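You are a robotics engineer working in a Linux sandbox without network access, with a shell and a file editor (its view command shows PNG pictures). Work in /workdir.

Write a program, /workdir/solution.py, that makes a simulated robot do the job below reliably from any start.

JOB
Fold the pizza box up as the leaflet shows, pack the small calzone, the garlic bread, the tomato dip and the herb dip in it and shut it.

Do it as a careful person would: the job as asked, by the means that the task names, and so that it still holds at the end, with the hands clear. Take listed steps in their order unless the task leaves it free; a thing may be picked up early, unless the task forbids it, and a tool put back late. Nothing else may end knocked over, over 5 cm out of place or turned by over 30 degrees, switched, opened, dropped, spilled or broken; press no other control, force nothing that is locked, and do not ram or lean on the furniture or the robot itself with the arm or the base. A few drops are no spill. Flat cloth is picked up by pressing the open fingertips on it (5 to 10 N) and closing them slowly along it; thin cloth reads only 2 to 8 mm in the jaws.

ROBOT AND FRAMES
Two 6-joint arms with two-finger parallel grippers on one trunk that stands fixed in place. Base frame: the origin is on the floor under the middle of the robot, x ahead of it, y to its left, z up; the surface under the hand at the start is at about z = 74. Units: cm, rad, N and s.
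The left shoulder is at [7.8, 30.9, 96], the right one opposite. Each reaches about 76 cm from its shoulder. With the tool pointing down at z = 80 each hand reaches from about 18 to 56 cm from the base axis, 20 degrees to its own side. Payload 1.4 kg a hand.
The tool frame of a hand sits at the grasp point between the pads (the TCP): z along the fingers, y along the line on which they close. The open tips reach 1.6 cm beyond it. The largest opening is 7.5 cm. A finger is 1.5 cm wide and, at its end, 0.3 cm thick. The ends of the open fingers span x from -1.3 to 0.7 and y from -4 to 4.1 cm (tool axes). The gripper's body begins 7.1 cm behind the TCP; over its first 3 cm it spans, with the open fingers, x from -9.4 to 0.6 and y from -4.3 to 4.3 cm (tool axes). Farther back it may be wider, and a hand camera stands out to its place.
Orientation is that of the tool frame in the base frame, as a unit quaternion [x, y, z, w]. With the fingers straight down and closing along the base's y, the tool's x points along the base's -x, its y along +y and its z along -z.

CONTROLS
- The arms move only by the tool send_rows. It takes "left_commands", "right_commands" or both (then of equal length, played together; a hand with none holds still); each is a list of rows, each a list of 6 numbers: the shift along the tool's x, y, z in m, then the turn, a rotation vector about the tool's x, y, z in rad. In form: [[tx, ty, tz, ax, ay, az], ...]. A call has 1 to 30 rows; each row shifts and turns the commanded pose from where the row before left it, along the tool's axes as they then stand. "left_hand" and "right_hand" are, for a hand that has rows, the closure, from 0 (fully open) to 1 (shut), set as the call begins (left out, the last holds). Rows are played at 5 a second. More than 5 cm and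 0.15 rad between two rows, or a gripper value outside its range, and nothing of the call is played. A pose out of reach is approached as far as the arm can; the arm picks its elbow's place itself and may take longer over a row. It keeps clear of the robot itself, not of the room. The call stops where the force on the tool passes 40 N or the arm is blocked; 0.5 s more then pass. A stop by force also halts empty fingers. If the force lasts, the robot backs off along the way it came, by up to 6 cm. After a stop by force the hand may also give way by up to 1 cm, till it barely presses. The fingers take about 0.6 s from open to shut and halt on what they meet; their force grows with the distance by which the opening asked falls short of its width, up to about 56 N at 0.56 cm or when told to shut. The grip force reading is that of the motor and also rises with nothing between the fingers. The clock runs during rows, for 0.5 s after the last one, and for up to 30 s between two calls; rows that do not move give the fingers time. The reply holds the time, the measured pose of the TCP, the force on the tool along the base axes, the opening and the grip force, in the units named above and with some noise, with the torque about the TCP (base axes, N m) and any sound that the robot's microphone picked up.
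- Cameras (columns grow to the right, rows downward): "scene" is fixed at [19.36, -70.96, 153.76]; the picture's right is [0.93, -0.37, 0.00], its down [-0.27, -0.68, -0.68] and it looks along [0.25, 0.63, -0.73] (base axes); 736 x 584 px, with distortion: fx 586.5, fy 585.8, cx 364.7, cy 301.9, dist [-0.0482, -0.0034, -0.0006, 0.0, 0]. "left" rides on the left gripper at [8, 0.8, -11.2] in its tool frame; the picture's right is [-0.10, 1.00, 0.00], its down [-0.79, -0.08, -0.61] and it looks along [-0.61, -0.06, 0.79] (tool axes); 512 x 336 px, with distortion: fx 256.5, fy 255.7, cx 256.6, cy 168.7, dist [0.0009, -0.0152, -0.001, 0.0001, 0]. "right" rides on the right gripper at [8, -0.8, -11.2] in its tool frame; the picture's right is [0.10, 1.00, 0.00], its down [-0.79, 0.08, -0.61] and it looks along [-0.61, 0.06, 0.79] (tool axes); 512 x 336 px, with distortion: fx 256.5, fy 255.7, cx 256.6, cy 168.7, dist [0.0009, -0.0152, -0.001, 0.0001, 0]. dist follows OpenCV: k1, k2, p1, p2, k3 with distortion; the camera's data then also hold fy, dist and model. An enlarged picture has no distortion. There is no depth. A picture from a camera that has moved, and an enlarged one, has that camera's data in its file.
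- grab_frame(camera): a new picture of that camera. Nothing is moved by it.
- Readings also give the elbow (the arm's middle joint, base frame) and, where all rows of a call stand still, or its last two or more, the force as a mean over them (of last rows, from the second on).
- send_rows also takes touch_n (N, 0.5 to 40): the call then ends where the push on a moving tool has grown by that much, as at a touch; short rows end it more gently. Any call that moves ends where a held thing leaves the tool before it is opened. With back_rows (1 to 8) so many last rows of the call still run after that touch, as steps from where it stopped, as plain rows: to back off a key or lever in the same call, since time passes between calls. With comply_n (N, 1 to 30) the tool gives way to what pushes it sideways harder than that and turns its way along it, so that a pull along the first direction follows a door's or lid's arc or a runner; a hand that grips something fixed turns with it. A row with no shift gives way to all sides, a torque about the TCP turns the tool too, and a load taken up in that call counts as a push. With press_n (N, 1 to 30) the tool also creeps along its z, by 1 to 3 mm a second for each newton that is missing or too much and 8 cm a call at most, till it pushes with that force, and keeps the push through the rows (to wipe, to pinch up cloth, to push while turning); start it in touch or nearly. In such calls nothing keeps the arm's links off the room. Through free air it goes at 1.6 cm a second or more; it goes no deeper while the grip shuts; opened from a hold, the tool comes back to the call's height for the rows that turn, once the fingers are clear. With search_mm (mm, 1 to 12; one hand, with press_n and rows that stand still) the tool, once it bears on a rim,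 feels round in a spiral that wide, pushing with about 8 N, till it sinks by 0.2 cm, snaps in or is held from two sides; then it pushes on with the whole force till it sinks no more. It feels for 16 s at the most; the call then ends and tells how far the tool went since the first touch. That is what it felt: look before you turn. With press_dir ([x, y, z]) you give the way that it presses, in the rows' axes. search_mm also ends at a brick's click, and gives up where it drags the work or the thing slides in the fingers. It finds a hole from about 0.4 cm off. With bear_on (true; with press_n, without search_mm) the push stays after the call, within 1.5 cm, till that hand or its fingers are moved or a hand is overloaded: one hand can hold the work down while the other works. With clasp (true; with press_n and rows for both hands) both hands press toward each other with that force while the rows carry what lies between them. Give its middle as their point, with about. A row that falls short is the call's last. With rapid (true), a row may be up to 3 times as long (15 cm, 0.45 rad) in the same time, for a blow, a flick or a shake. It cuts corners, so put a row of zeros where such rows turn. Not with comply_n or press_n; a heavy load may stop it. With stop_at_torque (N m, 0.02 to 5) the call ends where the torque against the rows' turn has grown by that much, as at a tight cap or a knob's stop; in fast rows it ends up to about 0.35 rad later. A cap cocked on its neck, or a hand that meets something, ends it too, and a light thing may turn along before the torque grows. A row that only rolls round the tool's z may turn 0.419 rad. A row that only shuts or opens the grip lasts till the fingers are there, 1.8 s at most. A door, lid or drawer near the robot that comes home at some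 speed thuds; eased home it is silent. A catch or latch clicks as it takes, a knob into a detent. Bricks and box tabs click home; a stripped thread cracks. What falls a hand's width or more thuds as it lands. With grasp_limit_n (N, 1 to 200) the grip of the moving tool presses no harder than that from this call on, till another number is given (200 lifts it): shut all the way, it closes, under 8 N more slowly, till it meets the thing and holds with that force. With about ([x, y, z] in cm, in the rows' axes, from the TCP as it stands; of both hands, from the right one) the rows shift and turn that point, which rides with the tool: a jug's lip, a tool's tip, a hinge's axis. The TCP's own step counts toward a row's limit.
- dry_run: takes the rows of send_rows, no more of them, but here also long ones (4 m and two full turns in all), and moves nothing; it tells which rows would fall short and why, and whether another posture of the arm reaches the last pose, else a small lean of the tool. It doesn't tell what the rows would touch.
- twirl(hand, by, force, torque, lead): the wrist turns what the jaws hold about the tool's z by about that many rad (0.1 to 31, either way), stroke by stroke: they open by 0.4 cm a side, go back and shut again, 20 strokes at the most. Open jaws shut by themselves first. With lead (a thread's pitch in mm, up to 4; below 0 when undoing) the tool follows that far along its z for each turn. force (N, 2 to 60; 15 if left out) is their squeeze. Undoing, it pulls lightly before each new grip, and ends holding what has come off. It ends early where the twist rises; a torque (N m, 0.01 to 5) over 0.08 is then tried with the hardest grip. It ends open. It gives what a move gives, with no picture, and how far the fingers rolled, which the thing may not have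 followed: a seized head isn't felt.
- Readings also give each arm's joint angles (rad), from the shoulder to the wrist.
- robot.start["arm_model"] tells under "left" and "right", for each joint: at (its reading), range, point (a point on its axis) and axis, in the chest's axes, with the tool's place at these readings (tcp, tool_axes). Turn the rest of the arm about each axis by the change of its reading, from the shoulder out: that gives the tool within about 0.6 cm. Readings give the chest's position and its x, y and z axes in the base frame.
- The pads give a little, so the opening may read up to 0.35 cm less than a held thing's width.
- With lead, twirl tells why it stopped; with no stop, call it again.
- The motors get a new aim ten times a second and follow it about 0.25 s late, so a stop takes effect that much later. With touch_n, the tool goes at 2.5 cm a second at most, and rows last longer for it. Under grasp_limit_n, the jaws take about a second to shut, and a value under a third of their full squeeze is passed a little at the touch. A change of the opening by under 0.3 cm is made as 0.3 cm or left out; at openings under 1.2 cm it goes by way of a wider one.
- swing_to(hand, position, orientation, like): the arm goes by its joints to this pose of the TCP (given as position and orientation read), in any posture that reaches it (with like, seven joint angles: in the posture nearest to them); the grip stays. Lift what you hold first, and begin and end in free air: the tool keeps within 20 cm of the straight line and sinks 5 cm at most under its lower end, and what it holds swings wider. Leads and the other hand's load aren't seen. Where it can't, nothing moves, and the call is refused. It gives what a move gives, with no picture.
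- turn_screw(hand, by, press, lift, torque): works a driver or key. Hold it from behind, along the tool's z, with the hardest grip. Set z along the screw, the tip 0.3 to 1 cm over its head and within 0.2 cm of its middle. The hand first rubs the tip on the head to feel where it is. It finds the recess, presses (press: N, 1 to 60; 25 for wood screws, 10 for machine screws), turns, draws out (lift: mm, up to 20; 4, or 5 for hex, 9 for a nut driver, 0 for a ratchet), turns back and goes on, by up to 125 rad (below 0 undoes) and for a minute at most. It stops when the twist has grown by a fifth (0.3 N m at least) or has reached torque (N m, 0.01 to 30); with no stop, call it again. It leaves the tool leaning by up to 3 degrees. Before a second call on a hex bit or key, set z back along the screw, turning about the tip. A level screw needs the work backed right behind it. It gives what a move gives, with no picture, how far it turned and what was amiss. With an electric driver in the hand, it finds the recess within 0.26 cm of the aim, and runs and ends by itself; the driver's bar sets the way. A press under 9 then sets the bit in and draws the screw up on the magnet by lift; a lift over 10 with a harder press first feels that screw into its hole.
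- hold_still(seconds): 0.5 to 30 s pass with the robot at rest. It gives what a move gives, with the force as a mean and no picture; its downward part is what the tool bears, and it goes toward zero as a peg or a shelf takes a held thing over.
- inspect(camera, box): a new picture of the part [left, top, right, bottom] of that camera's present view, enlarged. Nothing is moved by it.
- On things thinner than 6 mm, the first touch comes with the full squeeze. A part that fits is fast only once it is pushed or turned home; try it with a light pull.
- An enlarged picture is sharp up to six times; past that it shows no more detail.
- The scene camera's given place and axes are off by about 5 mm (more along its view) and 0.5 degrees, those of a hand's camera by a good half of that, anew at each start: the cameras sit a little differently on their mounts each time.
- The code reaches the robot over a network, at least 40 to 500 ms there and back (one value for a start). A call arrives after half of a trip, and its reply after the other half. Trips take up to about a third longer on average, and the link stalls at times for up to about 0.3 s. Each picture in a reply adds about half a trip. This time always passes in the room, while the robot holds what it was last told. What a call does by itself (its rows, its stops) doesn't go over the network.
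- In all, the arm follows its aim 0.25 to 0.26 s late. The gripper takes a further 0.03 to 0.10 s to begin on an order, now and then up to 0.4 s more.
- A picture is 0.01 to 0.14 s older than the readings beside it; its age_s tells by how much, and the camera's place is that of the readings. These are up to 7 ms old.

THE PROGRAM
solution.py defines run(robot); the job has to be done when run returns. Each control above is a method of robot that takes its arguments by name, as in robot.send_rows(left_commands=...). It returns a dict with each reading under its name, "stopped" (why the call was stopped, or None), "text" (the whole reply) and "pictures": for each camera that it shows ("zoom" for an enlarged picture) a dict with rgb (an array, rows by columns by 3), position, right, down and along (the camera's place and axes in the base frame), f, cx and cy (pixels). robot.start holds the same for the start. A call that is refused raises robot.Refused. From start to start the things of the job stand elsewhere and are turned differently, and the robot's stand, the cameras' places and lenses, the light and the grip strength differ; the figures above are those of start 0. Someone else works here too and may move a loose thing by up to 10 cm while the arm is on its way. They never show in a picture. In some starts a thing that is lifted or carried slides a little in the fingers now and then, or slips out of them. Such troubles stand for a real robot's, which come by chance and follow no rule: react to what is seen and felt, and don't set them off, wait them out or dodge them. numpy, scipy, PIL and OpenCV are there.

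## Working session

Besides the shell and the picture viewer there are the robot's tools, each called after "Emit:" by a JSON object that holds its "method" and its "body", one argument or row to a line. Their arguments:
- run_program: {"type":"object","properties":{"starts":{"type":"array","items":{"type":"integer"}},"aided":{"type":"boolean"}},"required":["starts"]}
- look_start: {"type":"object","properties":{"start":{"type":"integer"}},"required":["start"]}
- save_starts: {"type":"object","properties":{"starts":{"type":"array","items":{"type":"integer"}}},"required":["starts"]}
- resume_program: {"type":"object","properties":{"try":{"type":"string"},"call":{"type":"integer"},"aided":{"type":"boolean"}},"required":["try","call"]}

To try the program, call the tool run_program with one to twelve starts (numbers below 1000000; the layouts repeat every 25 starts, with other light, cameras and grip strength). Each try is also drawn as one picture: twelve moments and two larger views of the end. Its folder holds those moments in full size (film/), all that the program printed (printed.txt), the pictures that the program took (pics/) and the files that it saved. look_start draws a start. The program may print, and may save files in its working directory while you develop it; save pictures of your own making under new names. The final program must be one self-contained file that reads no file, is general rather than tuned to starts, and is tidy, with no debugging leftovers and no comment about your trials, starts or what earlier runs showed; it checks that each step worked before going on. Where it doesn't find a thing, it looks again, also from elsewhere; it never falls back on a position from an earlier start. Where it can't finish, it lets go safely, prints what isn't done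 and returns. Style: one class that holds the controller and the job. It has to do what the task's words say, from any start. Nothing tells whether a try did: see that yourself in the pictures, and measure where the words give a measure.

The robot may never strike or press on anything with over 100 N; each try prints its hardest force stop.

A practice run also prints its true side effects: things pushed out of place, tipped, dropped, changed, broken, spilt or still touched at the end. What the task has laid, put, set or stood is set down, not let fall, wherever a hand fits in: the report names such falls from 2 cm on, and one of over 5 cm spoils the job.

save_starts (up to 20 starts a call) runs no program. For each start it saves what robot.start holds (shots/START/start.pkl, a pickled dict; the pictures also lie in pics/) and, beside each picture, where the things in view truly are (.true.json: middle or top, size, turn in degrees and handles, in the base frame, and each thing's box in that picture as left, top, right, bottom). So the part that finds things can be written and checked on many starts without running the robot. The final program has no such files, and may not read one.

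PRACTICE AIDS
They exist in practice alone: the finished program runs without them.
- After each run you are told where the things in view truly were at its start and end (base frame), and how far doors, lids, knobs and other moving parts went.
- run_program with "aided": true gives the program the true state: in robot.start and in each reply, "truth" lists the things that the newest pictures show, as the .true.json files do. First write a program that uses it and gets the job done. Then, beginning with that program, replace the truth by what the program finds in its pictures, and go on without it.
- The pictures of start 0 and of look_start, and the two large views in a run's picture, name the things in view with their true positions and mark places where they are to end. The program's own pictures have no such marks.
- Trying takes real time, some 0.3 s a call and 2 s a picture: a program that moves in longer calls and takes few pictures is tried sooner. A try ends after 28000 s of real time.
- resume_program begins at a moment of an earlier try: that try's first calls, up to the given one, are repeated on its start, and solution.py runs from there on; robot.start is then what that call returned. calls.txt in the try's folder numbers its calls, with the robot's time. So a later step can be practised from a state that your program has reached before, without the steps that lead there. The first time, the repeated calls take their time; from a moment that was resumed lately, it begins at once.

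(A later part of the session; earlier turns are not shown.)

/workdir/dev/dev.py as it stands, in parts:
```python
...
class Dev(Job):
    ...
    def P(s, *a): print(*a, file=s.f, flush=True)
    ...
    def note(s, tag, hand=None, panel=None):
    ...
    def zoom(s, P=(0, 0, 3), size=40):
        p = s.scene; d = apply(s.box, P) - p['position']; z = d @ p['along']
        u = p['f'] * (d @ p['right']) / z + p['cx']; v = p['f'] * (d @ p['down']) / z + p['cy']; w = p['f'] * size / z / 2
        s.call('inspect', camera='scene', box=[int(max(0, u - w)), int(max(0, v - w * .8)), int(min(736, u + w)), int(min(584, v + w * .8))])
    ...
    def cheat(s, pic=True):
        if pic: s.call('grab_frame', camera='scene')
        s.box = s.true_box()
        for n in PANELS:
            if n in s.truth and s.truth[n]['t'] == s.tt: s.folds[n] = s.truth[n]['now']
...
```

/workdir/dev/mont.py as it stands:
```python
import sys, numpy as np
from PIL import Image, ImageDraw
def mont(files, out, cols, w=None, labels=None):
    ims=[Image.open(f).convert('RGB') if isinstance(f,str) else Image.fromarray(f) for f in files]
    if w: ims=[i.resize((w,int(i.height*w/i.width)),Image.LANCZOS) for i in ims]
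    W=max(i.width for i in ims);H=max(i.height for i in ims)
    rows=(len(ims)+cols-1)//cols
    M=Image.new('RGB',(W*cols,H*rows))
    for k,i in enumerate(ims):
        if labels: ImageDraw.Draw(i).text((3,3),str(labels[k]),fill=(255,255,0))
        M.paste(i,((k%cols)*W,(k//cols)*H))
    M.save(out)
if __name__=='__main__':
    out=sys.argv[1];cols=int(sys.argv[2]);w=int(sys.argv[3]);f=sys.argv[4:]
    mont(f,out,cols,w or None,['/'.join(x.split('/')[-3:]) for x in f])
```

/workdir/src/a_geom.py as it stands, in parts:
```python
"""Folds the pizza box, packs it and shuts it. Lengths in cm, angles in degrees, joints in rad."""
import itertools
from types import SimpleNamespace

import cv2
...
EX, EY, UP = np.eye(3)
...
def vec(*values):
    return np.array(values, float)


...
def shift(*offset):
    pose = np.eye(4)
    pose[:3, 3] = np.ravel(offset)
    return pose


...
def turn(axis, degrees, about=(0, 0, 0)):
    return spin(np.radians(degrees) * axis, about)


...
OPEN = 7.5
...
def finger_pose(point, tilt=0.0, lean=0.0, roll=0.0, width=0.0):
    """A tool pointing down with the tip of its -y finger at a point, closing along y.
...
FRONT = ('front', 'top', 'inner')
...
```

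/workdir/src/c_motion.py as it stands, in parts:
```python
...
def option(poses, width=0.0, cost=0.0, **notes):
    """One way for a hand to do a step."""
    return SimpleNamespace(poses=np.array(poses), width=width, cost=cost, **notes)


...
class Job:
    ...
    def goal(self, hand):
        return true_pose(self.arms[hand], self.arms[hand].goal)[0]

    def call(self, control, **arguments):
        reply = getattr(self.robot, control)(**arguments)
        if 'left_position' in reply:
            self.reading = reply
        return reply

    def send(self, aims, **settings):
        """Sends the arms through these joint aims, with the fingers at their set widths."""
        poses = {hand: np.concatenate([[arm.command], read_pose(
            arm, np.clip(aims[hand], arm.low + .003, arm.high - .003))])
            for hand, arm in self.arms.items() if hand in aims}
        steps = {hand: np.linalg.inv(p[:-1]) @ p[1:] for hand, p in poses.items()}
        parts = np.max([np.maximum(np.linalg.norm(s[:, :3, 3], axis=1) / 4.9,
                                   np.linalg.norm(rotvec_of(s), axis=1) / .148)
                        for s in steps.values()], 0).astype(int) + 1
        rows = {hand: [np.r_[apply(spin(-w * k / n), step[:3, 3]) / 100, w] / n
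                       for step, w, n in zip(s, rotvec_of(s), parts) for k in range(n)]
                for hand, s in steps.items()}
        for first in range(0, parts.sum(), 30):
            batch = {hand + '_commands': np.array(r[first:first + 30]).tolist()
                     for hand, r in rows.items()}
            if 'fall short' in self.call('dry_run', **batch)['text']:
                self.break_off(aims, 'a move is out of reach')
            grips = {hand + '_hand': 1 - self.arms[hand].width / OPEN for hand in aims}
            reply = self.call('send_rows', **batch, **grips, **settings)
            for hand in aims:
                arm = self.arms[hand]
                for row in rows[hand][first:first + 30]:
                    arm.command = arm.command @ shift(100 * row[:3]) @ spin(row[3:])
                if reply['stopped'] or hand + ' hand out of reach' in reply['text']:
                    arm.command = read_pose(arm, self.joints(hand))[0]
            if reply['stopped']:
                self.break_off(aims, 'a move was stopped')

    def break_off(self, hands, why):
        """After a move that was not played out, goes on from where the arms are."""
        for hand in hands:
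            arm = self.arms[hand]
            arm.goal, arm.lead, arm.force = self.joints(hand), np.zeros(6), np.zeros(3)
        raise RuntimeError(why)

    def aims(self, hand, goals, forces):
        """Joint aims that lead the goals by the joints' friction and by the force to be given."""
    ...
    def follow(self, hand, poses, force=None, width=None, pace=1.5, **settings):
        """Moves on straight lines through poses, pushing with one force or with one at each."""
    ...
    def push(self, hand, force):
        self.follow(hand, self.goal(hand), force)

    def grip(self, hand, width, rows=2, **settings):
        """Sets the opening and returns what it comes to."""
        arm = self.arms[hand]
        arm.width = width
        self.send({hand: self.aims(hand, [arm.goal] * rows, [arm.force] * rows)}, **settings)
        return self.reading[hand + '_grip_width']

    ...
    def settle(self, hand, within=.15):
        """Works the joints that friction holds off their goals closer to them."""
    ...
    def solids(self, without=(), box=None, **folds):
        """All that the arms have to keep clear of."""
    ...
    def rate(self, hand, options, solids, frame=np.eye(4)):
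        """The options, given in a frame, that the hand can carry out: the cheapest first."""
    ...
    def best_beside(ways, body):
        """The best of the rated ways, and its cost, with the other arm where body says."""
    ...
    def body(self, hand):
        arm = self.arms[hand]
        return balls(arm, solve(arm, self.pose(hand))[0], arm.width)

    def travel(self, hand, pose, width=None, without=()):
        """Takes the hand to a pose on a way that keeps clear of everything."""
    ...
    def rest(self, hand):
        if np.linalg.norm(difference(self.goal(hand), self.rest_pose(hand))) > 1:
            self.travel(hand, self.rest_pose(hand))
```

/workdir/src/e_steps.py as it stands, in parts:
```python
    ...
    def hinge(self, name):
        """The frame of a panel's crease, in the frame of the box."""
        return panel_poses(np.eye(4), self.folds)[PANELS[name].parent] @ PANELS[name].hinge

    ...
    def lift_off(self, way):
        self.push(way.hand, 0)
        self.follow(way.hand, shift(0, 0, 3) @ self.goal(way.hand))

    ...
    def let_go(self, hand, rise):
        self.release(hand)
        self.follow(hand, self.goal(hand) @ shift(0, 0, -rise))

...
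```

```bash
cd /workdir && cat dev/dev.py dev/begin.py dev/x6.py dev/x7.py dev/build.py dev/r.sh
```

```text
import pickle, base64, time, traceback
np.set_printoptions(precision=2, suppress=True, linewidth=200)
TRUE_NAME = {'front wall': 'front', 'wall top': 'top', 'inner wall': 'inner', 'back wall': 'back', 'lid flap': 'flap',
             'left lid wing': 'left wing', 'right lid wing': 'right wing'}
def short(n): return ''.join(w[0] for w in n.split()) if ' ' in n else n[:2]
SENT = []
class Dev(Job):
    def __init__(s, robot):
        s.f = open('log.txt', 'w'); s.pics = []; s.truth = {}; s.marks = {}; s.calls = 0; s.shown = {}; s.done = []
        if STATE:
            s.__dict__.update(pickle.loads(base64.b64decode(STATE))); s.robot = robot; s.shown = {}
        else:
            Job.__init__(s, robot); s.keys = set(robot.start); s.take(robot.start)
            s.scene = {k: v for k, v in robot.start['pictures']['scene'].items() if k != 'rgb'}
    def P(s, *a): print(*a, file=s.f, flush=True)
    def take(s, r):
        for t in r.get('truth', []):
            n = t['name'].replace('pizza box ', ''); s.truth[TRUE_NAME.get(n, n)] = dict(t, t=s.calls)
        if 'truth' in r: s.tt = s.calls
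    def call(s, control, **a):
        r = Job.call(s, control, **a); s.calls += 1; s.take(r)
        if r.get('pictures'): s.pics.append((s.calls, r['pictures'], {h: s.joints(h) for h in HANDS}, dict(s.truth)))
        if control != 'dry_run':
            for k in r:
                if k not in s.keys and not any(w in k for w in ('allow a turn', 'mean force', 'taken', 'times')): s.P('!!', s.calls, k, r[k])
        elif 'fall short' in r['text']: s.P('DRY', r['text'][:400])
        return r
    def mark(s, name):
        s.done.append(name)
        s.marks[name] = pickle.dumps({k: v for k, v in s.__dict__.items() if k not in ('f', 'pics', 'marks', 'robot')})
        s.P('== %s: call %d, %.0f s' % (name, s.calls, s.reading['time_s']))
    def note(s, tag, hand=None, panel=None):
        out = [tag]
        if hand:
            B = np.linalg.inv(s.box); p = apply(B @ s.pose(hand), TIP * UP); g = apply(B @ s.goal(hand), TIP * UP)
            out += [hand[0], p.round(1), 'e', (p - g).round(1), 'F', (B[:3, :3] @ s.reading[hand + '_wrist_force']).round(0), 'w%.2f' % s.reading[hand + '_grip_width']]
        if panel in s.truth: out.append('z%.1f' % (s.truth[panel]['centre'][2] - 74))
        for n, t in s.truth.items():
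            v = '%.0f' % (t['now'] + .01) if 'now' in t else '%s/%.0f/%.0f' % (t['centre'], t['yaw'], t['tilt']) if n == 'pizza box' else '0'
            v = '0' if v == '-0' else v
            if s.shown.get(n, '0') != v: out.append('%s=%s' % (short(n), v)); s.shown[n] = v
        s.P(*[' '.join(str(o).split()) for o in out])
    def send(s, aims, **k):
        Job.send(s, aims, **k)
        for h in aims: a = s.arms[h]; SENT.append((s.calls, h, [f.name for f in traceback.extract_stack()[-4:-1]], np.array(aims[h]), a.goal, a.lead, a.trim, a.force, s.joints(h), s.reading[h + '_wrist_force'], s.reading[h + '_grip_width']))
    def travel(s, hand, *a, **k):
        Job.travel(s, hand, *a, **k); e = 1000 * (s.joints(hand) - s.arms[hand].goal)
        if abs(e).max() > 25: s.P('travel miss', hand, e.round())
    def choose(s, what, holds, works):
        t = time.time(); h, w = Job.choose(s, what, holds, works)
        s.P('plan', what, len(holds), len(works), 'hold %.1f work %.1f crowd %.2f' % (h.cost, w.cost, crowding(h.body, w.body)))
        return h, w
    def zoom(s, P=(0, 0, 3), size=40):
        p = s.scene; d = apply(s.box, P) - p['position']; z = d @ p['along']
        u = p['f'] * (d @ p['right']) / z + p['cx']; v = p['f'] * (d @ p['down']) / z + p['cy']; w = p['f'] * size / z / 2
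        s.call('inspect', camera='scene', box=[int(max(0, u - w)), int(max(0, v - w * .8)), int(min(736, u + w)), int(min(584, v + w * .8))])
    def true_box(s):
        t = s.truth; c = np.array(t['pizza box']['centre']); now = t['pizza box']['t']
        L = {'left side': (-9.65, 0), 'right side': (9.65, 0), 'front': (0, -10.18), 'back': (0, 10.17)}
        z = sum(complex(*(np.array(t[n]['pivot']) - c)[:2]) * complex(*v).conjugate() for n, v in L.items() if n in t and t[n]['t'] == now)
        return on_table(c[0], c[1], np.degrees(np.angle(z + 100 * np.exp(1j * np.radians(t['pizza box']['yaw'])))))
    def cheat(s, pic=True):
        if pic: s.call('grab_frame', camera='scene')
        s.box = s.true_box()
        for n in PANELS:
            if n in s.truth and s.truth[n]['t'] == s.tt: s.folds[n] = s.truth[n]['now']
    def use_cal(s, CAL):
        for h in HANDS:
            a = s.arms[h]; x = np.array(CAL[h])
            refs = [EX, UP, a.point[2] - a.point[1], a.point[3] - a.point[2], a.axis[3], a.axis[4]]
            for i in range(6):
                ax = a.axis[i]; u = unit(refs[i] - ax * (ax @ refs[i])); F = np.array([u, np.cross(ax, u), ax]).T
                a.flaws[i] = shift(F @ x[6 * i:6 * i + 3]) @ spin(F @ x[6 * i + 3:6 * i + 6], a.point[i])
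            a.sag = x[36:40]
def run(robot):
    s = Dev(robot)
    try:
        for step in STEPS:
            if step.__name__ not in s.done: step(s); s.mark(step.__name__)
    except Exception:
        s.P(traceback.format_exc()[-900:]); s.call('grab_frame', camera='scene'); s.note('end')
    finally:
        pickle.dump(SENT, open('sent.pkl', 'wb')); pickle.dump(s.marks, open('marks.pkl', 'wb')); pickle.dump(s.pics, open('pics.pkl', 'wb'))
def begin(s):
    s.use_cal(CAL); s.cheat(False); s.front_hand, s.rear_hand = 'right', 'left'; s.table_edge = 25.5
    s.things['leaflet'] = block(on_table(64.4, -7, -3) @ turn(EY, 20), (0, -22, 0), (3, 22, 35))
    for n, size in (('tomato dip', (2.5, 2.5, 3)), ('herb dip', (2.5, 2.5, 3)), ('small calzone', (5.2, 2.7, 4)), ('garlic bread', (5.2, 2.3, 3.4))):
        t = s.truth[n]; s.things[n] = block(on_table(*t['centre'][:2], t['yaw']), (-size[0], -size[1], 0), size)
    s.rest('left'); s.rest('right')
def side(s, name, to):
    hand = 'left'
    ways = s.rate(hand, s.overbend_options(name, (-6, -3, 0) if name[0] == 'l' else (0, 3, 6)), s.solids([n for n in PANELS if n.startswith(name[:4])]), s.box)
    work = ways[0]; s.P('---', name, len(ways), work.cost, work.along, work.lean)
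    s.travel(hand, work.poses[0], OPEN)
    s.follow(hand, work.poses[1])
    s.settle(hand, .3)
    s.grip(hand, 0, rows=3)
    s.note('shut', hand)
    s.follow(hand, work.poses[2:5], -3 * UP)
    s.call('hold_still', seconds=15)
    s.note('over', hand)
    s.follow(hand, work.poses[5:7], 0)
    if to is not None: s.carry(hand, to)
    s.push(hand, -8 * UP); s.cheat(); s.note('held', hand)
    s.fold_ear(name.replace('side', 'front ear'), 'right')
    s.release(hand, 4); s.follow(hand, shift(5 * UP) @ s.goal(hand)); s.rest('right'); s.rest('left'); s.cheat(); s.note('seen')
def over1(s):
    t = s.truth['serving board']; s.things['board'] = block(on_table(*t['centre'][:2], t['yaw']), (-5.8, -13.5, 0), (5.8, 13.5, 1))
    side(s, 'left side', on_table(39, -3, 22))
def over2(s): side(s, 'right side', None)
def ears(s):
    names = ('left back ear', 'right back ear')
    hold, work = s.choose('ears', s.rate('right', s.press_options([(0, -4)]), s.solids(), s.box), s.rate('left', s.ear_options(names[0]), s.solids((names[0], 'back')), s.box))
    s.press(hold)
    for n in names: s.fold_ear(n, 'left')
    s.lift_off(hold); s.rest('left'); s.rest('right'); s.zoom(); s.cheat(False); s.note('seen')
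def front2(s):
    hand = 'right'
    hold, work = s.choose('the front wall', s.rate('left', s.press_options(itertools.product((-2, 0, 2), (1, 4))), s.solids(), s.box), s.rate(hand, s.raise_options(), s.solids(FRONT + ('left front ear', 'right front ear')), s.box))
    s.press(hold); inward = s.box[:3, 1]
    over, planted, at_edge = work.poses[:3]
    s.travel(hand, shift(-1.5 * inward) @ over, work.width)
    s.follow(hand, shift(-1.5 * inward + .5 * UP) @ planted); s.settle(hand)
    s.follow(hand, shift(.5 * UP + .5 * inward) @ at_edge, 5 * inward, pace=.5)
    s.follow(hand, work.poses[3:6], 5 * inward, pace=.8); s.note('lifted', hand)
    s.follow(hand, work.poses[6:-1], 2 * inward); s.note('upright', hand)
    s.grip(hand, 0, rows=3); s.follow(hand, work.poses[-1], 0)
    H = s.box @ s.hinge('front')
    s.follow(hand, H @ turn(EX, -14) @ np.linalg.inv(H) @ work.poses[-1]); s.call('hold_still', seconds=5); s.note('pinched', hand)
    s.let_go(hand, 9); s.zoom(); s.cheat(False); s.note('seen')
def roll(s):
    hand = 'right'
    cost, work = s.best_beside(s.rate(hand, s.roll_options(), s.solids(FRONT + ('left front ear', 'right front ear')), s.box), s.body('left')); s.P(cost)
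    s.travel(hand, work.poses[0], work.width)
    forces = [s.box[:3, :3] @ (0, y, z) for *_, y, z in ROLL]
    for rows in ([1, 2, 3, 4], [5], [6], [7], [8], [9], [10], [11]):
        s.follow(hand, work.poses[rows], [forces[k] for k in rows], ROLL[rows[0]][3], pace=1)
        s.note('roll', hand)
        s.call('grab_frame', camera=hand)
    s.grip(hand, 0, 6, grasp_limit_n=25)
    s.note('squeezed', hand); s.call('grab_frame', camera=hand)
    s.let_go('right', 6); s.rest('right'); s.zoom(); s.cheat(False); s.note('seen')
STEPS = [over1, over2, ears, front2, roll]
R2 = ((-4.5, 12, 20, 5.5, 0, 0), (-4, 8.2, 20, 5.5, 0, 0), (-2.7, 8.2, 20, 5.5, 1, 0), (.8, 8.2, 20, 5.5, 2, -.5), (3.3, 6.8, 15, 5.5, 3, -1.5), (4, 5.1, 10, 5.5, 1.6, -4), (3.6, 2.9, 5, 5.5, .7, -6),
      (3.4, 2.6, 3, 4, .7, -6), (2.7, 2, 0, 3, .7, -6), (1.8, 1.5, 0, 2, 1, -6), (.9, 1.3, 0, 1.1, 1, -6))
def roll2(s):
    hand = 'right'
    H = s.box @ s.hinge('front')
    poses = np.array([H @ finger_pose(vec(1.5, y, z), tilt, 0, 180 if (np.linalg.inv(H) @ s.goal(hand))[0, 0] > 0 else 0, -width) for y, z, tilt, width, _, _ in R2])
    s.travel(hand, poses[0], 5.5)
    forces = [s.box[:3, :3] @ (0, y, z) for *_, y, z in R2]
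    for rows in ([1, 2, 3], [4], [5], [6], [7], [8], [9], [10]):
        s.follow(hand, poses[rows], [forces[k] for k in rows], R2[rows[0]][3], pace=1)
        s.note('roll', hand)
        if rows[0] in (5, 6, 8): s.call('grab_frame', camera=hand)
    s.grip(hand, 0, 6)
    s.note('squeezed', hand); s.call('grab_frame', camera=hand)
    s.let_go('right', 8); s.call('grab_frame', camera=hand); s.rest('right'); s.zoom(); s.cheat(False); s.note('seen')
STEPS = [roll2]
# usage: build.py exp.py [run mark]
import sys,glob,pickle,base64
src=''.join(open(f).read() for f in sorted(glob.glob('/workdir/src/[a-y]_*.py')))
state=''
if len(sys.argv)>2:
    d=glob.glob('/workdir/runs/%s*'%sys.argv[2])[0];m=pickle.load(open(d+'/marks.pkl','rb'))[sys.argv[3]]
    state=base64.b64encode(m).decode();print(d,'call',pickle.loads(m)['calls'])
open('/workdir/solution.py','w').write(src+'\nSTATE=%r\n'%state+open('/workdir/dev/dev.py').read()+open('/workdir/dev/cal_0.py').readline()+open(sys.argv[1]).read())
#!/bin/bash
cd /workdir; d=$(ls -d runs/* | tail -1); grep -v '^ *[~^]*$' $d/log.txt; tail -1 $d/calls.txt; dev/last.sh ${1:-4} ${2:-400} $3 >/dev/null
```

```bash
cd /workdir && cat runs/043_start0/log.txt; cat dev/last.sh; cat dev/x4.py
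```

```text
roll r [ 1.2 -11.3 6.9] e [-0.3 0.7 -0.5] F [ 2. -1. -1.] w5.50 pb=[39.5, -4.4, 74.1]/19/0 ls=84 lfe=88 lbe=68 fr=81 to=47 in=1 lw=1 rfe=88 rs=85 rbe=71 rw=1
roll r [ 1.2 -8.9 5.8] e [-0.3 0.6 -0.4] F [ 3. -2. 1.] w5.50 ls=85 lfe=97 fr=91 to=63 in=6 rfe=96 rs=86
roll r [ 1.1 -8.7 4.6] e [-0.4 0.2 -0.2] F [ 1. -1. 6.] w5.50 ls=87 lfe=98 to=78 in=12 rfe=98 rs=87
roll r [ 1.1 -8.7 2.3] e [-0.4 0.6 -0.5] F [ 0. -0. 6.] w5.54 ls=91 to=98 in=25 rfe=93 rs=91
roll r [ 1.2 -8.1 1.9] e [-0.3 0.7 -0.7] F [-3. 0. 4.] w4.06 in=33 rfe=92
!! 398 stopped in row 3 (right hand) the held thing left the tool; the commanded pose is now the measured one
st):
  File "solution.py", line 938, in run
    if step.__name__ not in s.done: step(s); s.mark(step.__name__)
                                    ~~~~^^^
  File "solution.py", line 953, in roll2
    s.follow(hand, poses[rows], [forces[k] for k in rows], R2[rows[0]][3], pace=1)
    ~~~~~~~~^^^^^^^^^^^^^^^^^^^^^^^^^^^^^^^^^^^^^^^^^^^^^^^^^^^^^^^^^^^^^^^^^^^^^^
  File "solution.py", line 442, in follow
    self.send({hand: self.aims(hand, solve_true(arm, way), pushes)}, **settings)
    ~~~~~~~~~^^^^^^^^^^^^^^^^^^^^^^^^^^^^^^^^^^^^^^^^^^^^^^^^^^^^^^^^^^^^^^^^^^^
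  File "solution.py", line 903, in send
    Job.send(s, aims, **k)
    ~~~~~~~~^^^^^^^^^^^^^^
  File "solution.py", line 402, in send
    self.break_off(aims, 'a move was stopped')
    ~~~~~~~~~~~~~~^^^^^^^^^^^^^^^^^^^^^^^^^^^^
  File "solution.py", line 409, in break_off
    raise RuntimeError(why)
RuntimeError: a move was stopped

end in=50 rfe=90
#!/bin/bash
# usage: last.sh cols width [glob]
d=$(ls -d /workdir/runs/* | tail -1); echo $d
python3 /workdir/dev/mont.py /workdir/tmp/m.jpg ${1:-4} ${2:-400} $(ls $d/pics/*${3}.png | grep -v /000_)
def begin(s):
    s.use_cal(CAL); s.cheat(False); s.front_hand, s.rear_hand = 'right', 'left'; s.table_edge = 25.5
    s.things['leaflet'] = block(on_table(64.4, -7, -3) @ turn(EY, 20), (0, -22, 0), (3, 22, 35))
    for n, size in (('tomato dip', (2.5, 2.5, 3)), ('herb dip', (2.5, 2.5, 3)), ('small calzone', (5.2, 2.7, 4)), ('garlic bread', (5.2, 2.3, 3.4))):
        t = s.truth[n]; s.things[n] = block(on_table(*t['centre'][:2], t['yaw']), (-size[0], -size[1], 0), size)
    s.rest('left'); s.rest('right')
def front(s):
    s.raise_front(); s.cheat()
    s.carry('right', on_table(39, -9, 10)); s.cheat(); s.note('carried', 'right')
def sides(s):
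    for name, lift in (('right side', 40), ('left side', 20)):
        ways = s.rate('left', s.crease_options(name, (-5, 0, 5), lift, 80), s.solids(PANELS), s.box)
        cost, w = s.best_beside(ways, s.body('right')); s.P('---', name, len(ways), cost, w.along, w.tilt, w.lean)
        s.crease(name, w); s.folds[name] = 50; s.rest('left'); s.cheat(); s.note('seen')
def flat(s):
    s.let_go('right', 9); s.cheat(); s.note('let go')
    hold = s.rate('right', s.flatten_options(), s.solids(FRONT), s.box)[0]
    s.travel(hold.hand, hold.poses[0], 0); s.follow(hold.hand, hold.poses[1:], pace=1.2); s.push('right', -8 * UP); s.note('flat', 'right')
    s.lift_off(hold); s.folds['front'] = 15; s.rest('right'); s.cheat(); s.note('seen')
def over(s):
    for name in ('right side', 'left side'):
        ways = sorted([w for h in HANDS for w in s.rate(h, s.crease_options(name, (-5, 0, 5)), s.solids([n for n in PANELS if n.startswith(name[:4])]), s.box)], key=lambda w: w.cost)
        w = ways[0]; s.P('---', name, len(ways), w.hand, w.cost, w.along, w.tilt, w.lean)
        s.crease(name, w); s.folds[name] = 83; s.rest(w.hand); s.cheat(); s.note('seen')
STEPS = [begin, front, sides, flat, over]
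```

```bash
cd /workdir && python3 - <<'E'
p='src/c_motion.py';s=open(p).read()
s=s.replace("""            if reply['stopped']:
                self.break_off(aims, 'a move was stopped')
""","""            slip = re.search(r'row (\\d+).*left the tool', reply['stopped'] or '')
            if slip:
                played = np.searchsorted(parts.cumsum(), first + int(slip[1]))
                return self.send({hand: aims[hand][played:] for hand in aims}, **settings)
            if reply['stopped']:
                self.break_off(aims, 'a move was stopped')
""")
open(p,'w').write(s)
p='src/a_geom.py';s=open(p).read()
s=s.replace("import itertools\n","import itertools\nimport re\n");open(p,'w').write(s)
E
python3 dev/build.py dev/x7.py 042 roll
```

```text
/workdir/runs/042_start0 call 382
```

Emit:
{"method": "resume_program", "body": {
  "try": "042_start0",
  "call": 382,
  "aided": true
}}

```text
start 0: the program ran to its end; ended at 427 s after 34 calls; force stops 0; side effects: pz box is still touched; picture: runs/044_start0/film.png
truly, at the start (base frame, cm): pizza box middle [47.5, -14.2, 74.1], turned -1.0 degrees; small calzone middle [54.0, 33.8, 76.5], turned 142.0 degrees; pizza box inside top [47.5, -14.0, 74.3], turned -1.0 degrees; garlic bread middle [43.7, 42.0, 76.2], turned 142.0 degrees; tomato dip middle [33.7, -41.8, 75.5], turned -107.0 degrees; herb dip middle [56.1, -43.2, 75.5], turned 125.0 degrees; serving board middle [49.4, 37.6, 74.5], turned 52.0 degrees; pizza box left side middle [35.4, -13.9, 74.1], turned to 0.0 degrees (shut 90.0, open 0.0); pizza box left front ear middle [35.1, -26.7, 74.1], turned to -0.0 degrees (shut 90.0, open 0.0); pizza box left back ear middle [35.7, -1.3, 74.1], turned to 0.0 degrees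 (shut 90.0, open 0.0); pizza box lid flap middle [48.4, 22.2, 74.1], turned to 0.0 degrees (shut 90.0, open 0.0); pizza box front wall middle [47.2, -26.8, 74.1], turned to -0.0 degrees (shut 90.0, open 0.0); pizza box back wall middle [47.8, -1.6, 74.1], turned to -0.0 degrees (shut 90.0, open 0.0); pizza box wall top middle [47.1, -29.6, 74.1], turned to -0.0 degrees (shut 90.0, open 0.0); pizza box inner wall middle [47.1, -32.4, 74.1], turned to 0.0 degrees (shut 90.0, open 0.0); pizza box left lid wing middle [37.0, 11.1, 74.1], turned to 0.0 degrees (shut 90.0, open 0.0)
truly, at the end (base frame, cm): pizza box middle [39.5, -4.4, 74.1], turned 19.0 degrees; small calzone middle [54.0, 33.8, 76.5], turned 142.0 degrees; pizza box inside top [39.4, -4.2, 74.3], turned 19.0 degrees; garlic bread middle [43.7, 42.0, 76.2], turned 142.0 degrees; tomato dip middle [33.7, -41.8, 75.5], turned -107.0 degrees; herb dip middle [56.1, -43.2, 75.5], turned 125.0 degrees; pizza box left back ear middle [29.0, 3.4, 76.8], turned to 68.2 degrees (shut 90.0, open 0.0); pizza box back wall middle [35.3, 7.5, 74.1], turned to 0.0 degrees (shut 90.0, open 0.0); pizza box left side middle [30.1, -7.6, 76.6], turned to 84.8 degrees (shut 90.0, open 0.0); pizza box right back ear middle [42.7, 8.1, 76.7], turned to 71.2 degrees (shut 90.0, open 0.0); pizza box right side middle [48.7, -1.2, 76.6], turned to 87.4 degrees (shut 90.0, open 0.0); pizza box left front ear middle [36.2, -16.3, 76.9], turned to 83.7 degrees (shut 90.0, open 0.0); pizza box inner wall middle [43.0, -14.6, 80.1], turned to 36.8 degrees (shut 90.0, open 0.0); pizza box front wall middle [43.3, -15.4, 76.2], turned to 54.1 degrees (shut 90.0, open 0.0); pizza box right front ear middle [49.2, -11.6, 76.7],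 turned to 85.6 degrees (shut 90.0, open 0.0); pizza box wall top middle [43.7, -16.6, 78.5], turned to 56.0 degrees (shut 90.0, open 0.0)
truly, parts that move: pizza box left side turns from 90 (shut) to 0 (open) degrees: 0 at the start, 0 to 90.6 on the way, 84.8 at the end; pizza box left front ear turns from 90 (shut) to 0 (open) degrees: -0 at the start, -0 to 98.1 on the way, 83.7 at the end; pizza box left back ear turns from 90 (shut) to 0 (open) degrees: 0 at the start, 0 to 68.2 on the way, 68.2 at the end; pizza box lid flap turns from 90 (shut) to 0 (open) degrees: 0 at the start, 0 to 0 on the way, 0 at the end; pizza box front wall turns from 90 (shut) to 0 (open) degrees: -0 at the start, -0 to 90.8 on the way, 54.1 at the end; pizza box back wall turns from 90 (shut) to 0 (open) degrees: -0 at the start, -0 to -0 on the way, 0 at the end; pizza box wall top turns from 90 (shut) to 0 (open) degrees: -0 at the start, -0 to 98.3 on the way, 56 at the end; pizza box inner wall turns from 90 (shut) to 0 (open) degrees: 0 at the start, 0 to 67.8 on the way, 36.8 at the end
```

```bash
cd /workdir && dev/r.sh 3 500
```

```text
roll r [ 1.2 -11.3 6.9] e [-0.3 0.7 -0.5] F [ 2. -1. -1.] w5.50 pb=[39.5, -4.4, 74.1]/19/0 ls=84 lfe=88 lbe=68 fr=80 to=47 in=1 lw=1 rfe=88 rs=85 rbe=71 rw=1
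roll r [ 1.3 -9.1 5.8] e [-0.2 0.5 -0.4] F [ 3. -2. 1.] w5.50 ls=85 lfe=97 fr=91 to=63 in=6 rfe=96 rs=86
roll r [ 1.2 -8.8 4.5] e [-0.3 0.1 -0.2] F [ 1. -2. 6.] w5.50 ls=87 lfe=98 to=79 in=12 rfe=98 rs=88
roll r [ 1.2 -8.7 2.4] e [-0.3 0.6 -0.4] F [-0. -0. 6.] w5.54 ls=91 lfe=93 to=98 in=25 rfe=93 rs=91
roll r [ 1.2 -8.2 2. ] e [-0.3 0.6 -0.7] F [-2. 1. 4.] w4.06 lfe=91 in=33 rfe=92
roll r [ 1.3 -8.6 1.8] e [-0.2 0.3 -0.3] F [-3. -1. 6.] w3.00 lfe=90 in=47 rfe=90
roll r [ 1.2 -9.3 1.6] e [-0.3 0.1 -0. ] F [-1. -1. 10.] w2.22 fr=90 to=97 in=61
roll r [ 1.2 -9.4 1.6] e [-0.3 0.5 0.2] F [-0. 0. 12.] w2.11 ls=90 fr=89 to=95 in=65 rs=90
squeezed r [ 1.2 -9.4 1.6] e [-0.3 0.4 0.2] F [-0. 0. 14.] w2.07 to=94 in=67
seen ls=85 lfe=84 fr=54 to=56 in=37 rfe=86 rs=87
== roll2: call 416, 427 s
416 427.2 s inspect
```

View /workdir/tmp/m.jpg

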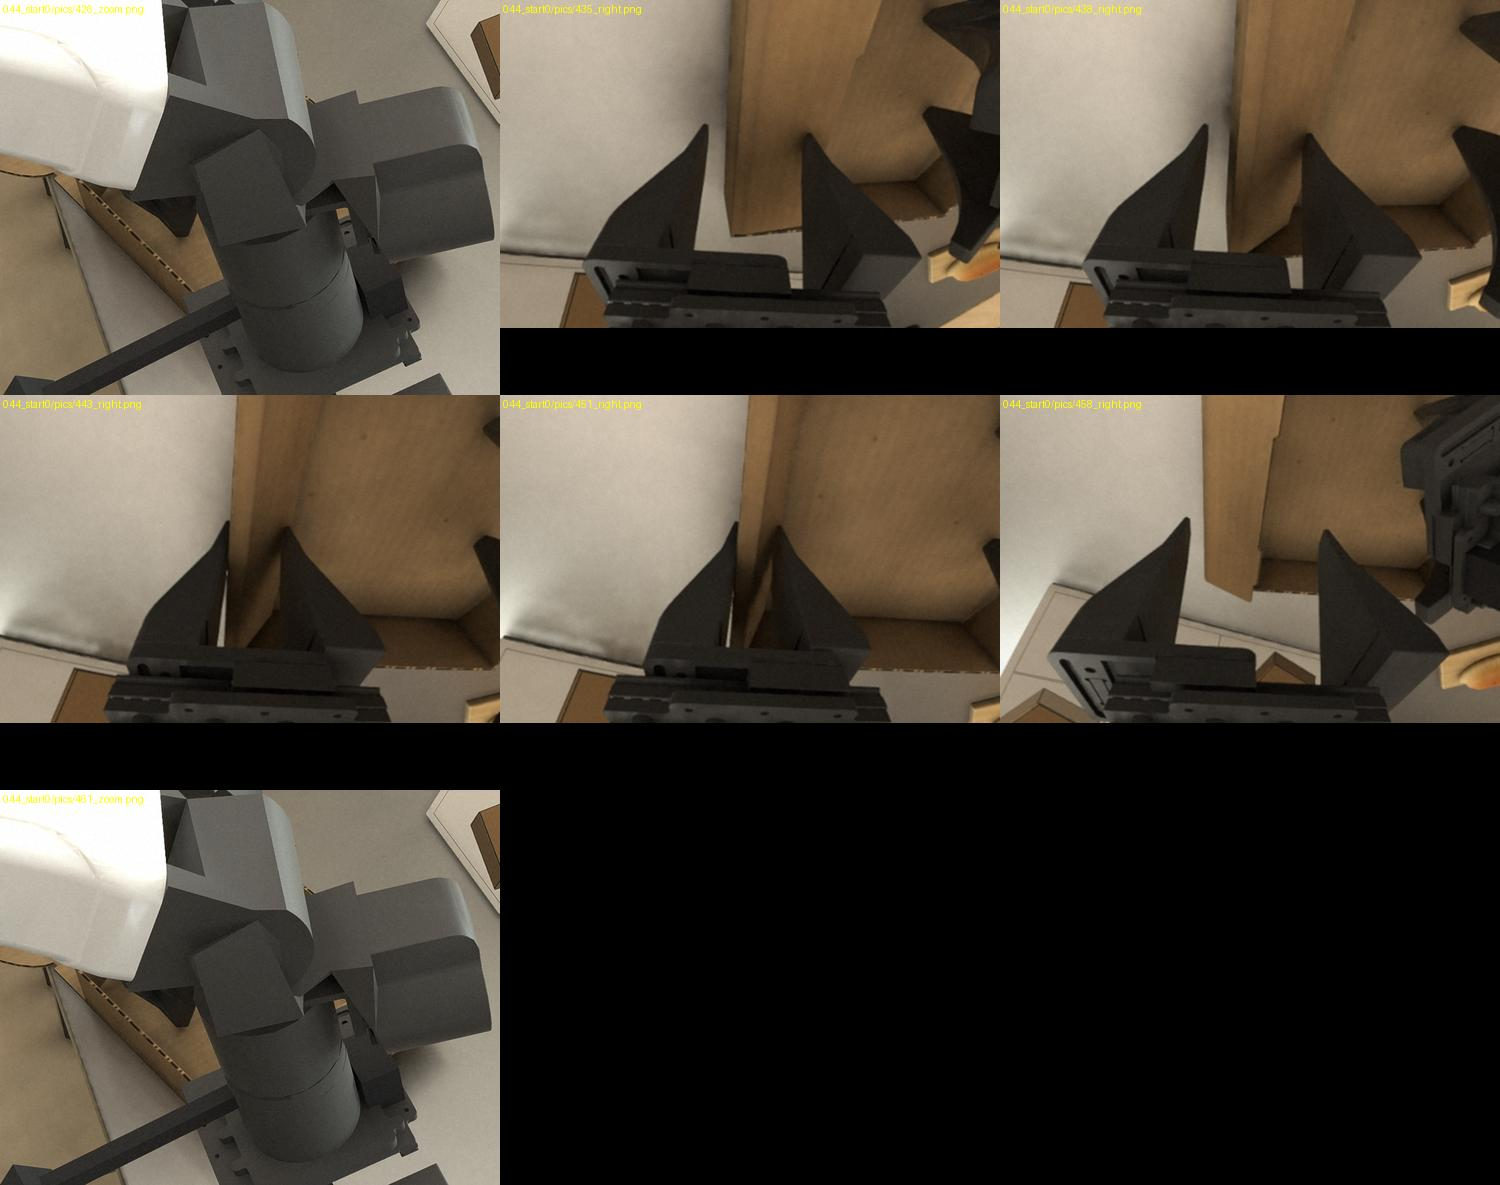

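```bash
cd /workdir && cat > dev/x7.py <<'E'
R2 = ((-4.5, 12, 20, 5.5, 0, 0), (-4, 8.2, 20, 5.5, 0, 0), (-2.7, 8.2, 20, 5.5, 1, 0), (.8, 8.2, 20, 5.5, 2, -.5), (3.3, 6.8, 15, 5.5, 3, -1.5), (4, 5.1, 10, 5.5, 1.6, -4), (3.8, 2.9, 5, 5.5, .7, -6),
      (3.7, 2.4, 3, 4.2, .7, -5), (3.1, 1.6, 0, 3.3, .7, -4), (2.2, 1.0, 0, 2.3, 1, -2))
def roll2(s):
    hand = 'right'
    H = s.box @ s.hinge('front'); roll = 180 if (np.linalg.inv(H) @ s.goal(hand))[0, 0] > 0 else 0
    poses = np.array([H @ finger_pose(vec(1.5, y, z), tilt, 0, roll, -width) for y, z, tilt, width, _, _ in R2])
    s.travel(hand, poses[0], 5.5)
    forces = [s.box[:3, :3] @ (0, y, z) for *_, y, z in R2]
    for rows in ([1, 2, 3, 4, 5], [6], [7], [8], [9]):
        s.follow(hand, poses[rows], [forces[k] for k in rows], R2[rows[0]][3], pace=1, grasp_limit_n=200)
        s.note('roll', hand)
    s.follow(hand, H @ finger_pose(vec(1.5, .4, 1), 0, 0, roll), 0, 0); s.note('squeezed', hand)
    s.grip(hand, 0, 6)
    s.note('squeezed', hand); s.call('grab_frame', camera=hand)
    if s.reading['right_grip_width'] > 1.2:
        s.push(hand, 8 * UP); s.note('up', hand)
    s.push(hand, -10 * UP); s.note('down', hand)
    s.let_go('right', 8); s.call('grab_frame', camera=hand); s.rest('right'); s.cheat(); s.note('seen')
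STEPS = [roll2]
E
python3 dev/build.py dev/x7.py 042 roll
```

```text
/workdir/runs/042_start0 call 382
```

Emit:
{"method": "resume_program", "body": {
  "try": "042_start0",
  "call": 382,
  "aided": true
}}

```text
start 0: the program ran to its end; ended at 427 s after 31 calls; force stops 0; side effects: pz box is still touched; picture: runs/045_start0/film.png
truly, at the start (base frame, cm): pizza box middle [47.5, -14.2, 74.1], turned -1.0 degrees; small calzone middle [54.0, 33.8, 76.5], turned 142.0 degrees; pizza box inside top [47.5, -14.0, 74.3], turned -1.0 degrees; garlic bread middle [43.7, 42.0, 76.2], turned 142.0 degrees; tomato dip middle [33.7, -41.8, 75.5], turned -107.0 degrees; herb dip middle [56.1, -43.2, 75.5], turned 125.0 degrees; serving board middle [49.4, 37.6, 74.5], turned 52.0 degrees; pizza box left side middle [35.4, -13.9, 74.1], turned to 0.0 degrees (shut 90.0, open 0.0); pizza box left front ear middle [35.1, -26.7, 74.1], turned to -0.0 degrees (shut 90.0, open 0.0); pizza box left back ear middle [35.7, -1.3, 74.1], turned to 0.0 degrees (shut 90.0, open 0.0); pizza box lid flap middle [48.4, 22.2, 74.1], turned to 0.0 degrees (shut 90.0, open 0.0); pizza box front wall middle [47.2, -26.8, 74.1], turned to -0.0 degrees (shut 90.0, open 0.0); pizza box back wall middle [47.8, -1.6, 74.1], turned to -0.0 degrees (shut 90.0, open 0.0); pizza box wall top middle [47.1, -29.6, 74.1], turned to -0.0 degrees (shut 90.0, open 0.0); pizza box inner wall middle [47.1, -32.4, 74.1], turned to 0.0 degrees (shut 90.0, open 0.0); pizza box left lid wing middle [37.0, 11.1, 74.1], turned to 0.0 degrees (shut 90.0, open 0.0)
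truly, at the end (base frame, cm): pizza box middle [39.5, -4.4, 74.1], turned 19.0 degrees; small calzone middle [54.0, 33.8, 76.5], turned 142.0 degrees; pizza box inside top [39.4, -4.2, 74.3], turned 19.0 degrees; garlic bread middle [43.7, 42.0, 76.2], turned 142.0 degrees; tomato dip middle [33.7, -41.8, 75.5], turned -107.0 degrees; herb dip middle [56.1, -43.2, 75.5], turned 125.0 degrees; pizza box left back ear middle [29.2, 3.5, 76.7], turned to 68.2 degrees (shut 90.0, open 0.0); pizza box back wall middle [35.3, 7.5, 74.1], turned to 0.0 degrees (shut 90.0, open 0.0); pizza box left side middle [30.3, -7.6, 76.6], turned to 88.3 degrees (shut 90.0, open 0.0); pizza box right back ear middle [42.7, 8.1, 76.7], turned to 71.2 degrees (shut 90.0, open 0.0); pizza box right side middle [48.7, -1.2, 76.6], turned to 88.4 degrees (shut 90.0, open 0.0); pizza box inner wall middle [42.6, -13.3, 76.9], turned to 108.4 degrees (shut 90.0, open 0.0); pizza box front wall middle [42.8, -14.0, 76.6], turned to 89.8 degrees (shut 90.0, open 0.0); pizza box wall top middle [42.7, -13.7, 79.2], turned to 69.6 degrees (shut 90.0, open 0.0); pizza box left front ear middle [36.3, -15.9, 76.7], turned to 89.6 degrees (shut 90.0, open 0.0); pizza box right front ear middle [49.1, -11.5, 76.7], turned to 89.6 degrees (shut 90.0, open 0.0)
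truly, parts that move: pizza box left side turns from 90 (shut) to 0 (open) degrees: 0 at the start, 0 to 90.6 on the way, 88.3 at the end; pizza box left front ear turns from 90 (shut) to 0 (open) degrees: -0 at the start, -0 to 98 on the way, 89.6 at the end; pizza box left back ear turns from 90 (shut) to 0 (open) degrees: 0 at the start, 0 to 68.2 on the way, 68.2 at the end; pizza box lid flap turns from 90 (shut) to 0 (open) degrees: 0 at the start, 0 to 0 on the way, 0 at the end; pizza box front wall turns from 90 (shut) to 0 (open) degrees: -0 at the start, -0 to 90.8 on the way, 89.8 at the end; pizza box back wall turns from 90 (shut) to 0 (open) degrees: -0 at the start, -0 to -0 on the way, 0 at the end; pizza box wall top turns from 90 (shut) to 0 (open) degrees: -0 at the start, -0 to 98.3 on the way, 69.6 at the end; pizza box inner wall turns from 90 (shut) to 0 (open) degrees: 0 at the start, 0 to 109 on the way, 108.4 at the end
```

```bash
cd /workdir && dev/r.sh 3 500
```

```text
roll r [ 1.1 -9. 4.6] e [-0.4 -0.1 -0.2] F [-1. -3. 6.] w5.50 pb=[39.5, -4.4, 74.1]/19/0 ls=87 lfe=98 lbe=68 fr=91 to=78 in=12 lw=1 rfe=97 rs=87 rbe=71 rw=1
roll r [ 1.1 -8.6 2.1] e [-0.4 0.6 -0.7] F [-1. 0. 7.] w5.54 ls=91 lfe=93 to=98 in=27 rfe=93 rs=91
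roll r [ 1.2 -8.1 1.9] e [-0.3 0.5 -0.5] F [-3. -0. 5.] w4.21 lfe=92 in=32 rfe=92
roll r [ 1.2 -8.5 1.7] e [-0.3 0.2 -0. ] F [-4. -1. 6.] w3.28 lfe=91 in=45 rfe=91
roll r [ 1.2 -9.1 1.6] e [-0.3 0. 0.4] F [-1. 0. 10.] w2.34 lfe=90 in=59 rfe=90
squeezed r [ 1.3 -9.5 1.7] e [-0.2 0.2 0.5] F [ 2. -1. 7.] w1.52 ls=89 fr=90 to=76 in=92 rs=89
squeezed r [ 1.3 -9.5 1.7] e [-0.2 0.2 0.5] F [ 2. -2. 7.] w1.44 to=74 in=96
up r [ 1.3 -9.6 1.8] e [-0.2 0.2 0.6] F [ 1. -0. 1.] w1.36 to=73 in=98
down r [ 1.2 -9.9 1.6] e [-0.3 -0.1 0.4] F [ 4. 2. 15.] w0.86 ls=88 to=71 in=109 rs=88
seen to=70 in=108
== roll2: call 413, 427 s
413 427.2 s grab_frame
```

```bash
cd /workdir
cat > dev/x8.py <<'E'
def seat(s):
    hand = 'right'
    H = s.box @ s.hinge('front')
    opts = [option([H @ shift(0, .55, z) @ turn(UP, yaw) @ finger_pose(0, lean=lean) for z in (8, 5.3)], OPEN, lean ** 2 / 500) for yaw in (90, 270) for lean in (-20, -10, 0, 10, 20)]
    cost, w = s.best_beside(s.rate(hand, opts, s.solids(FRONT + ('left front ear', 'right front ear'))), s.body('left')); s.P(cost)
    s.travel(hand, w.poses[0], OPEN); s.follow(hand, shift(.7 * UP) @ w.poses[1]); s.settle(hand); s.call('grab_frame', camera=hand)
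    s.follow(hand, w.poses[1], pace=.5)
    for f in (6, 12, 18, 24, 30):
        s.push(hand, -f * UP); s.note('press %d' % f, hand)
    s.P(s.reading['text'][-300:])
    s.lift_off(w); s.note('off', hand); s.call('grab_frame', camera=hand)
    s.push('left', 0); s.follow('left', shift(4 * UP) @ s.goal('left')); s.rest('right'); s.rest('left'); s.zoom(); s.cheat(); s.note('seen')
STEPS = [seat]
E
python3 dev/build.py dev/x8.py 045 roll2
```

```text
/workdir/runs/045_start0 call 413
```

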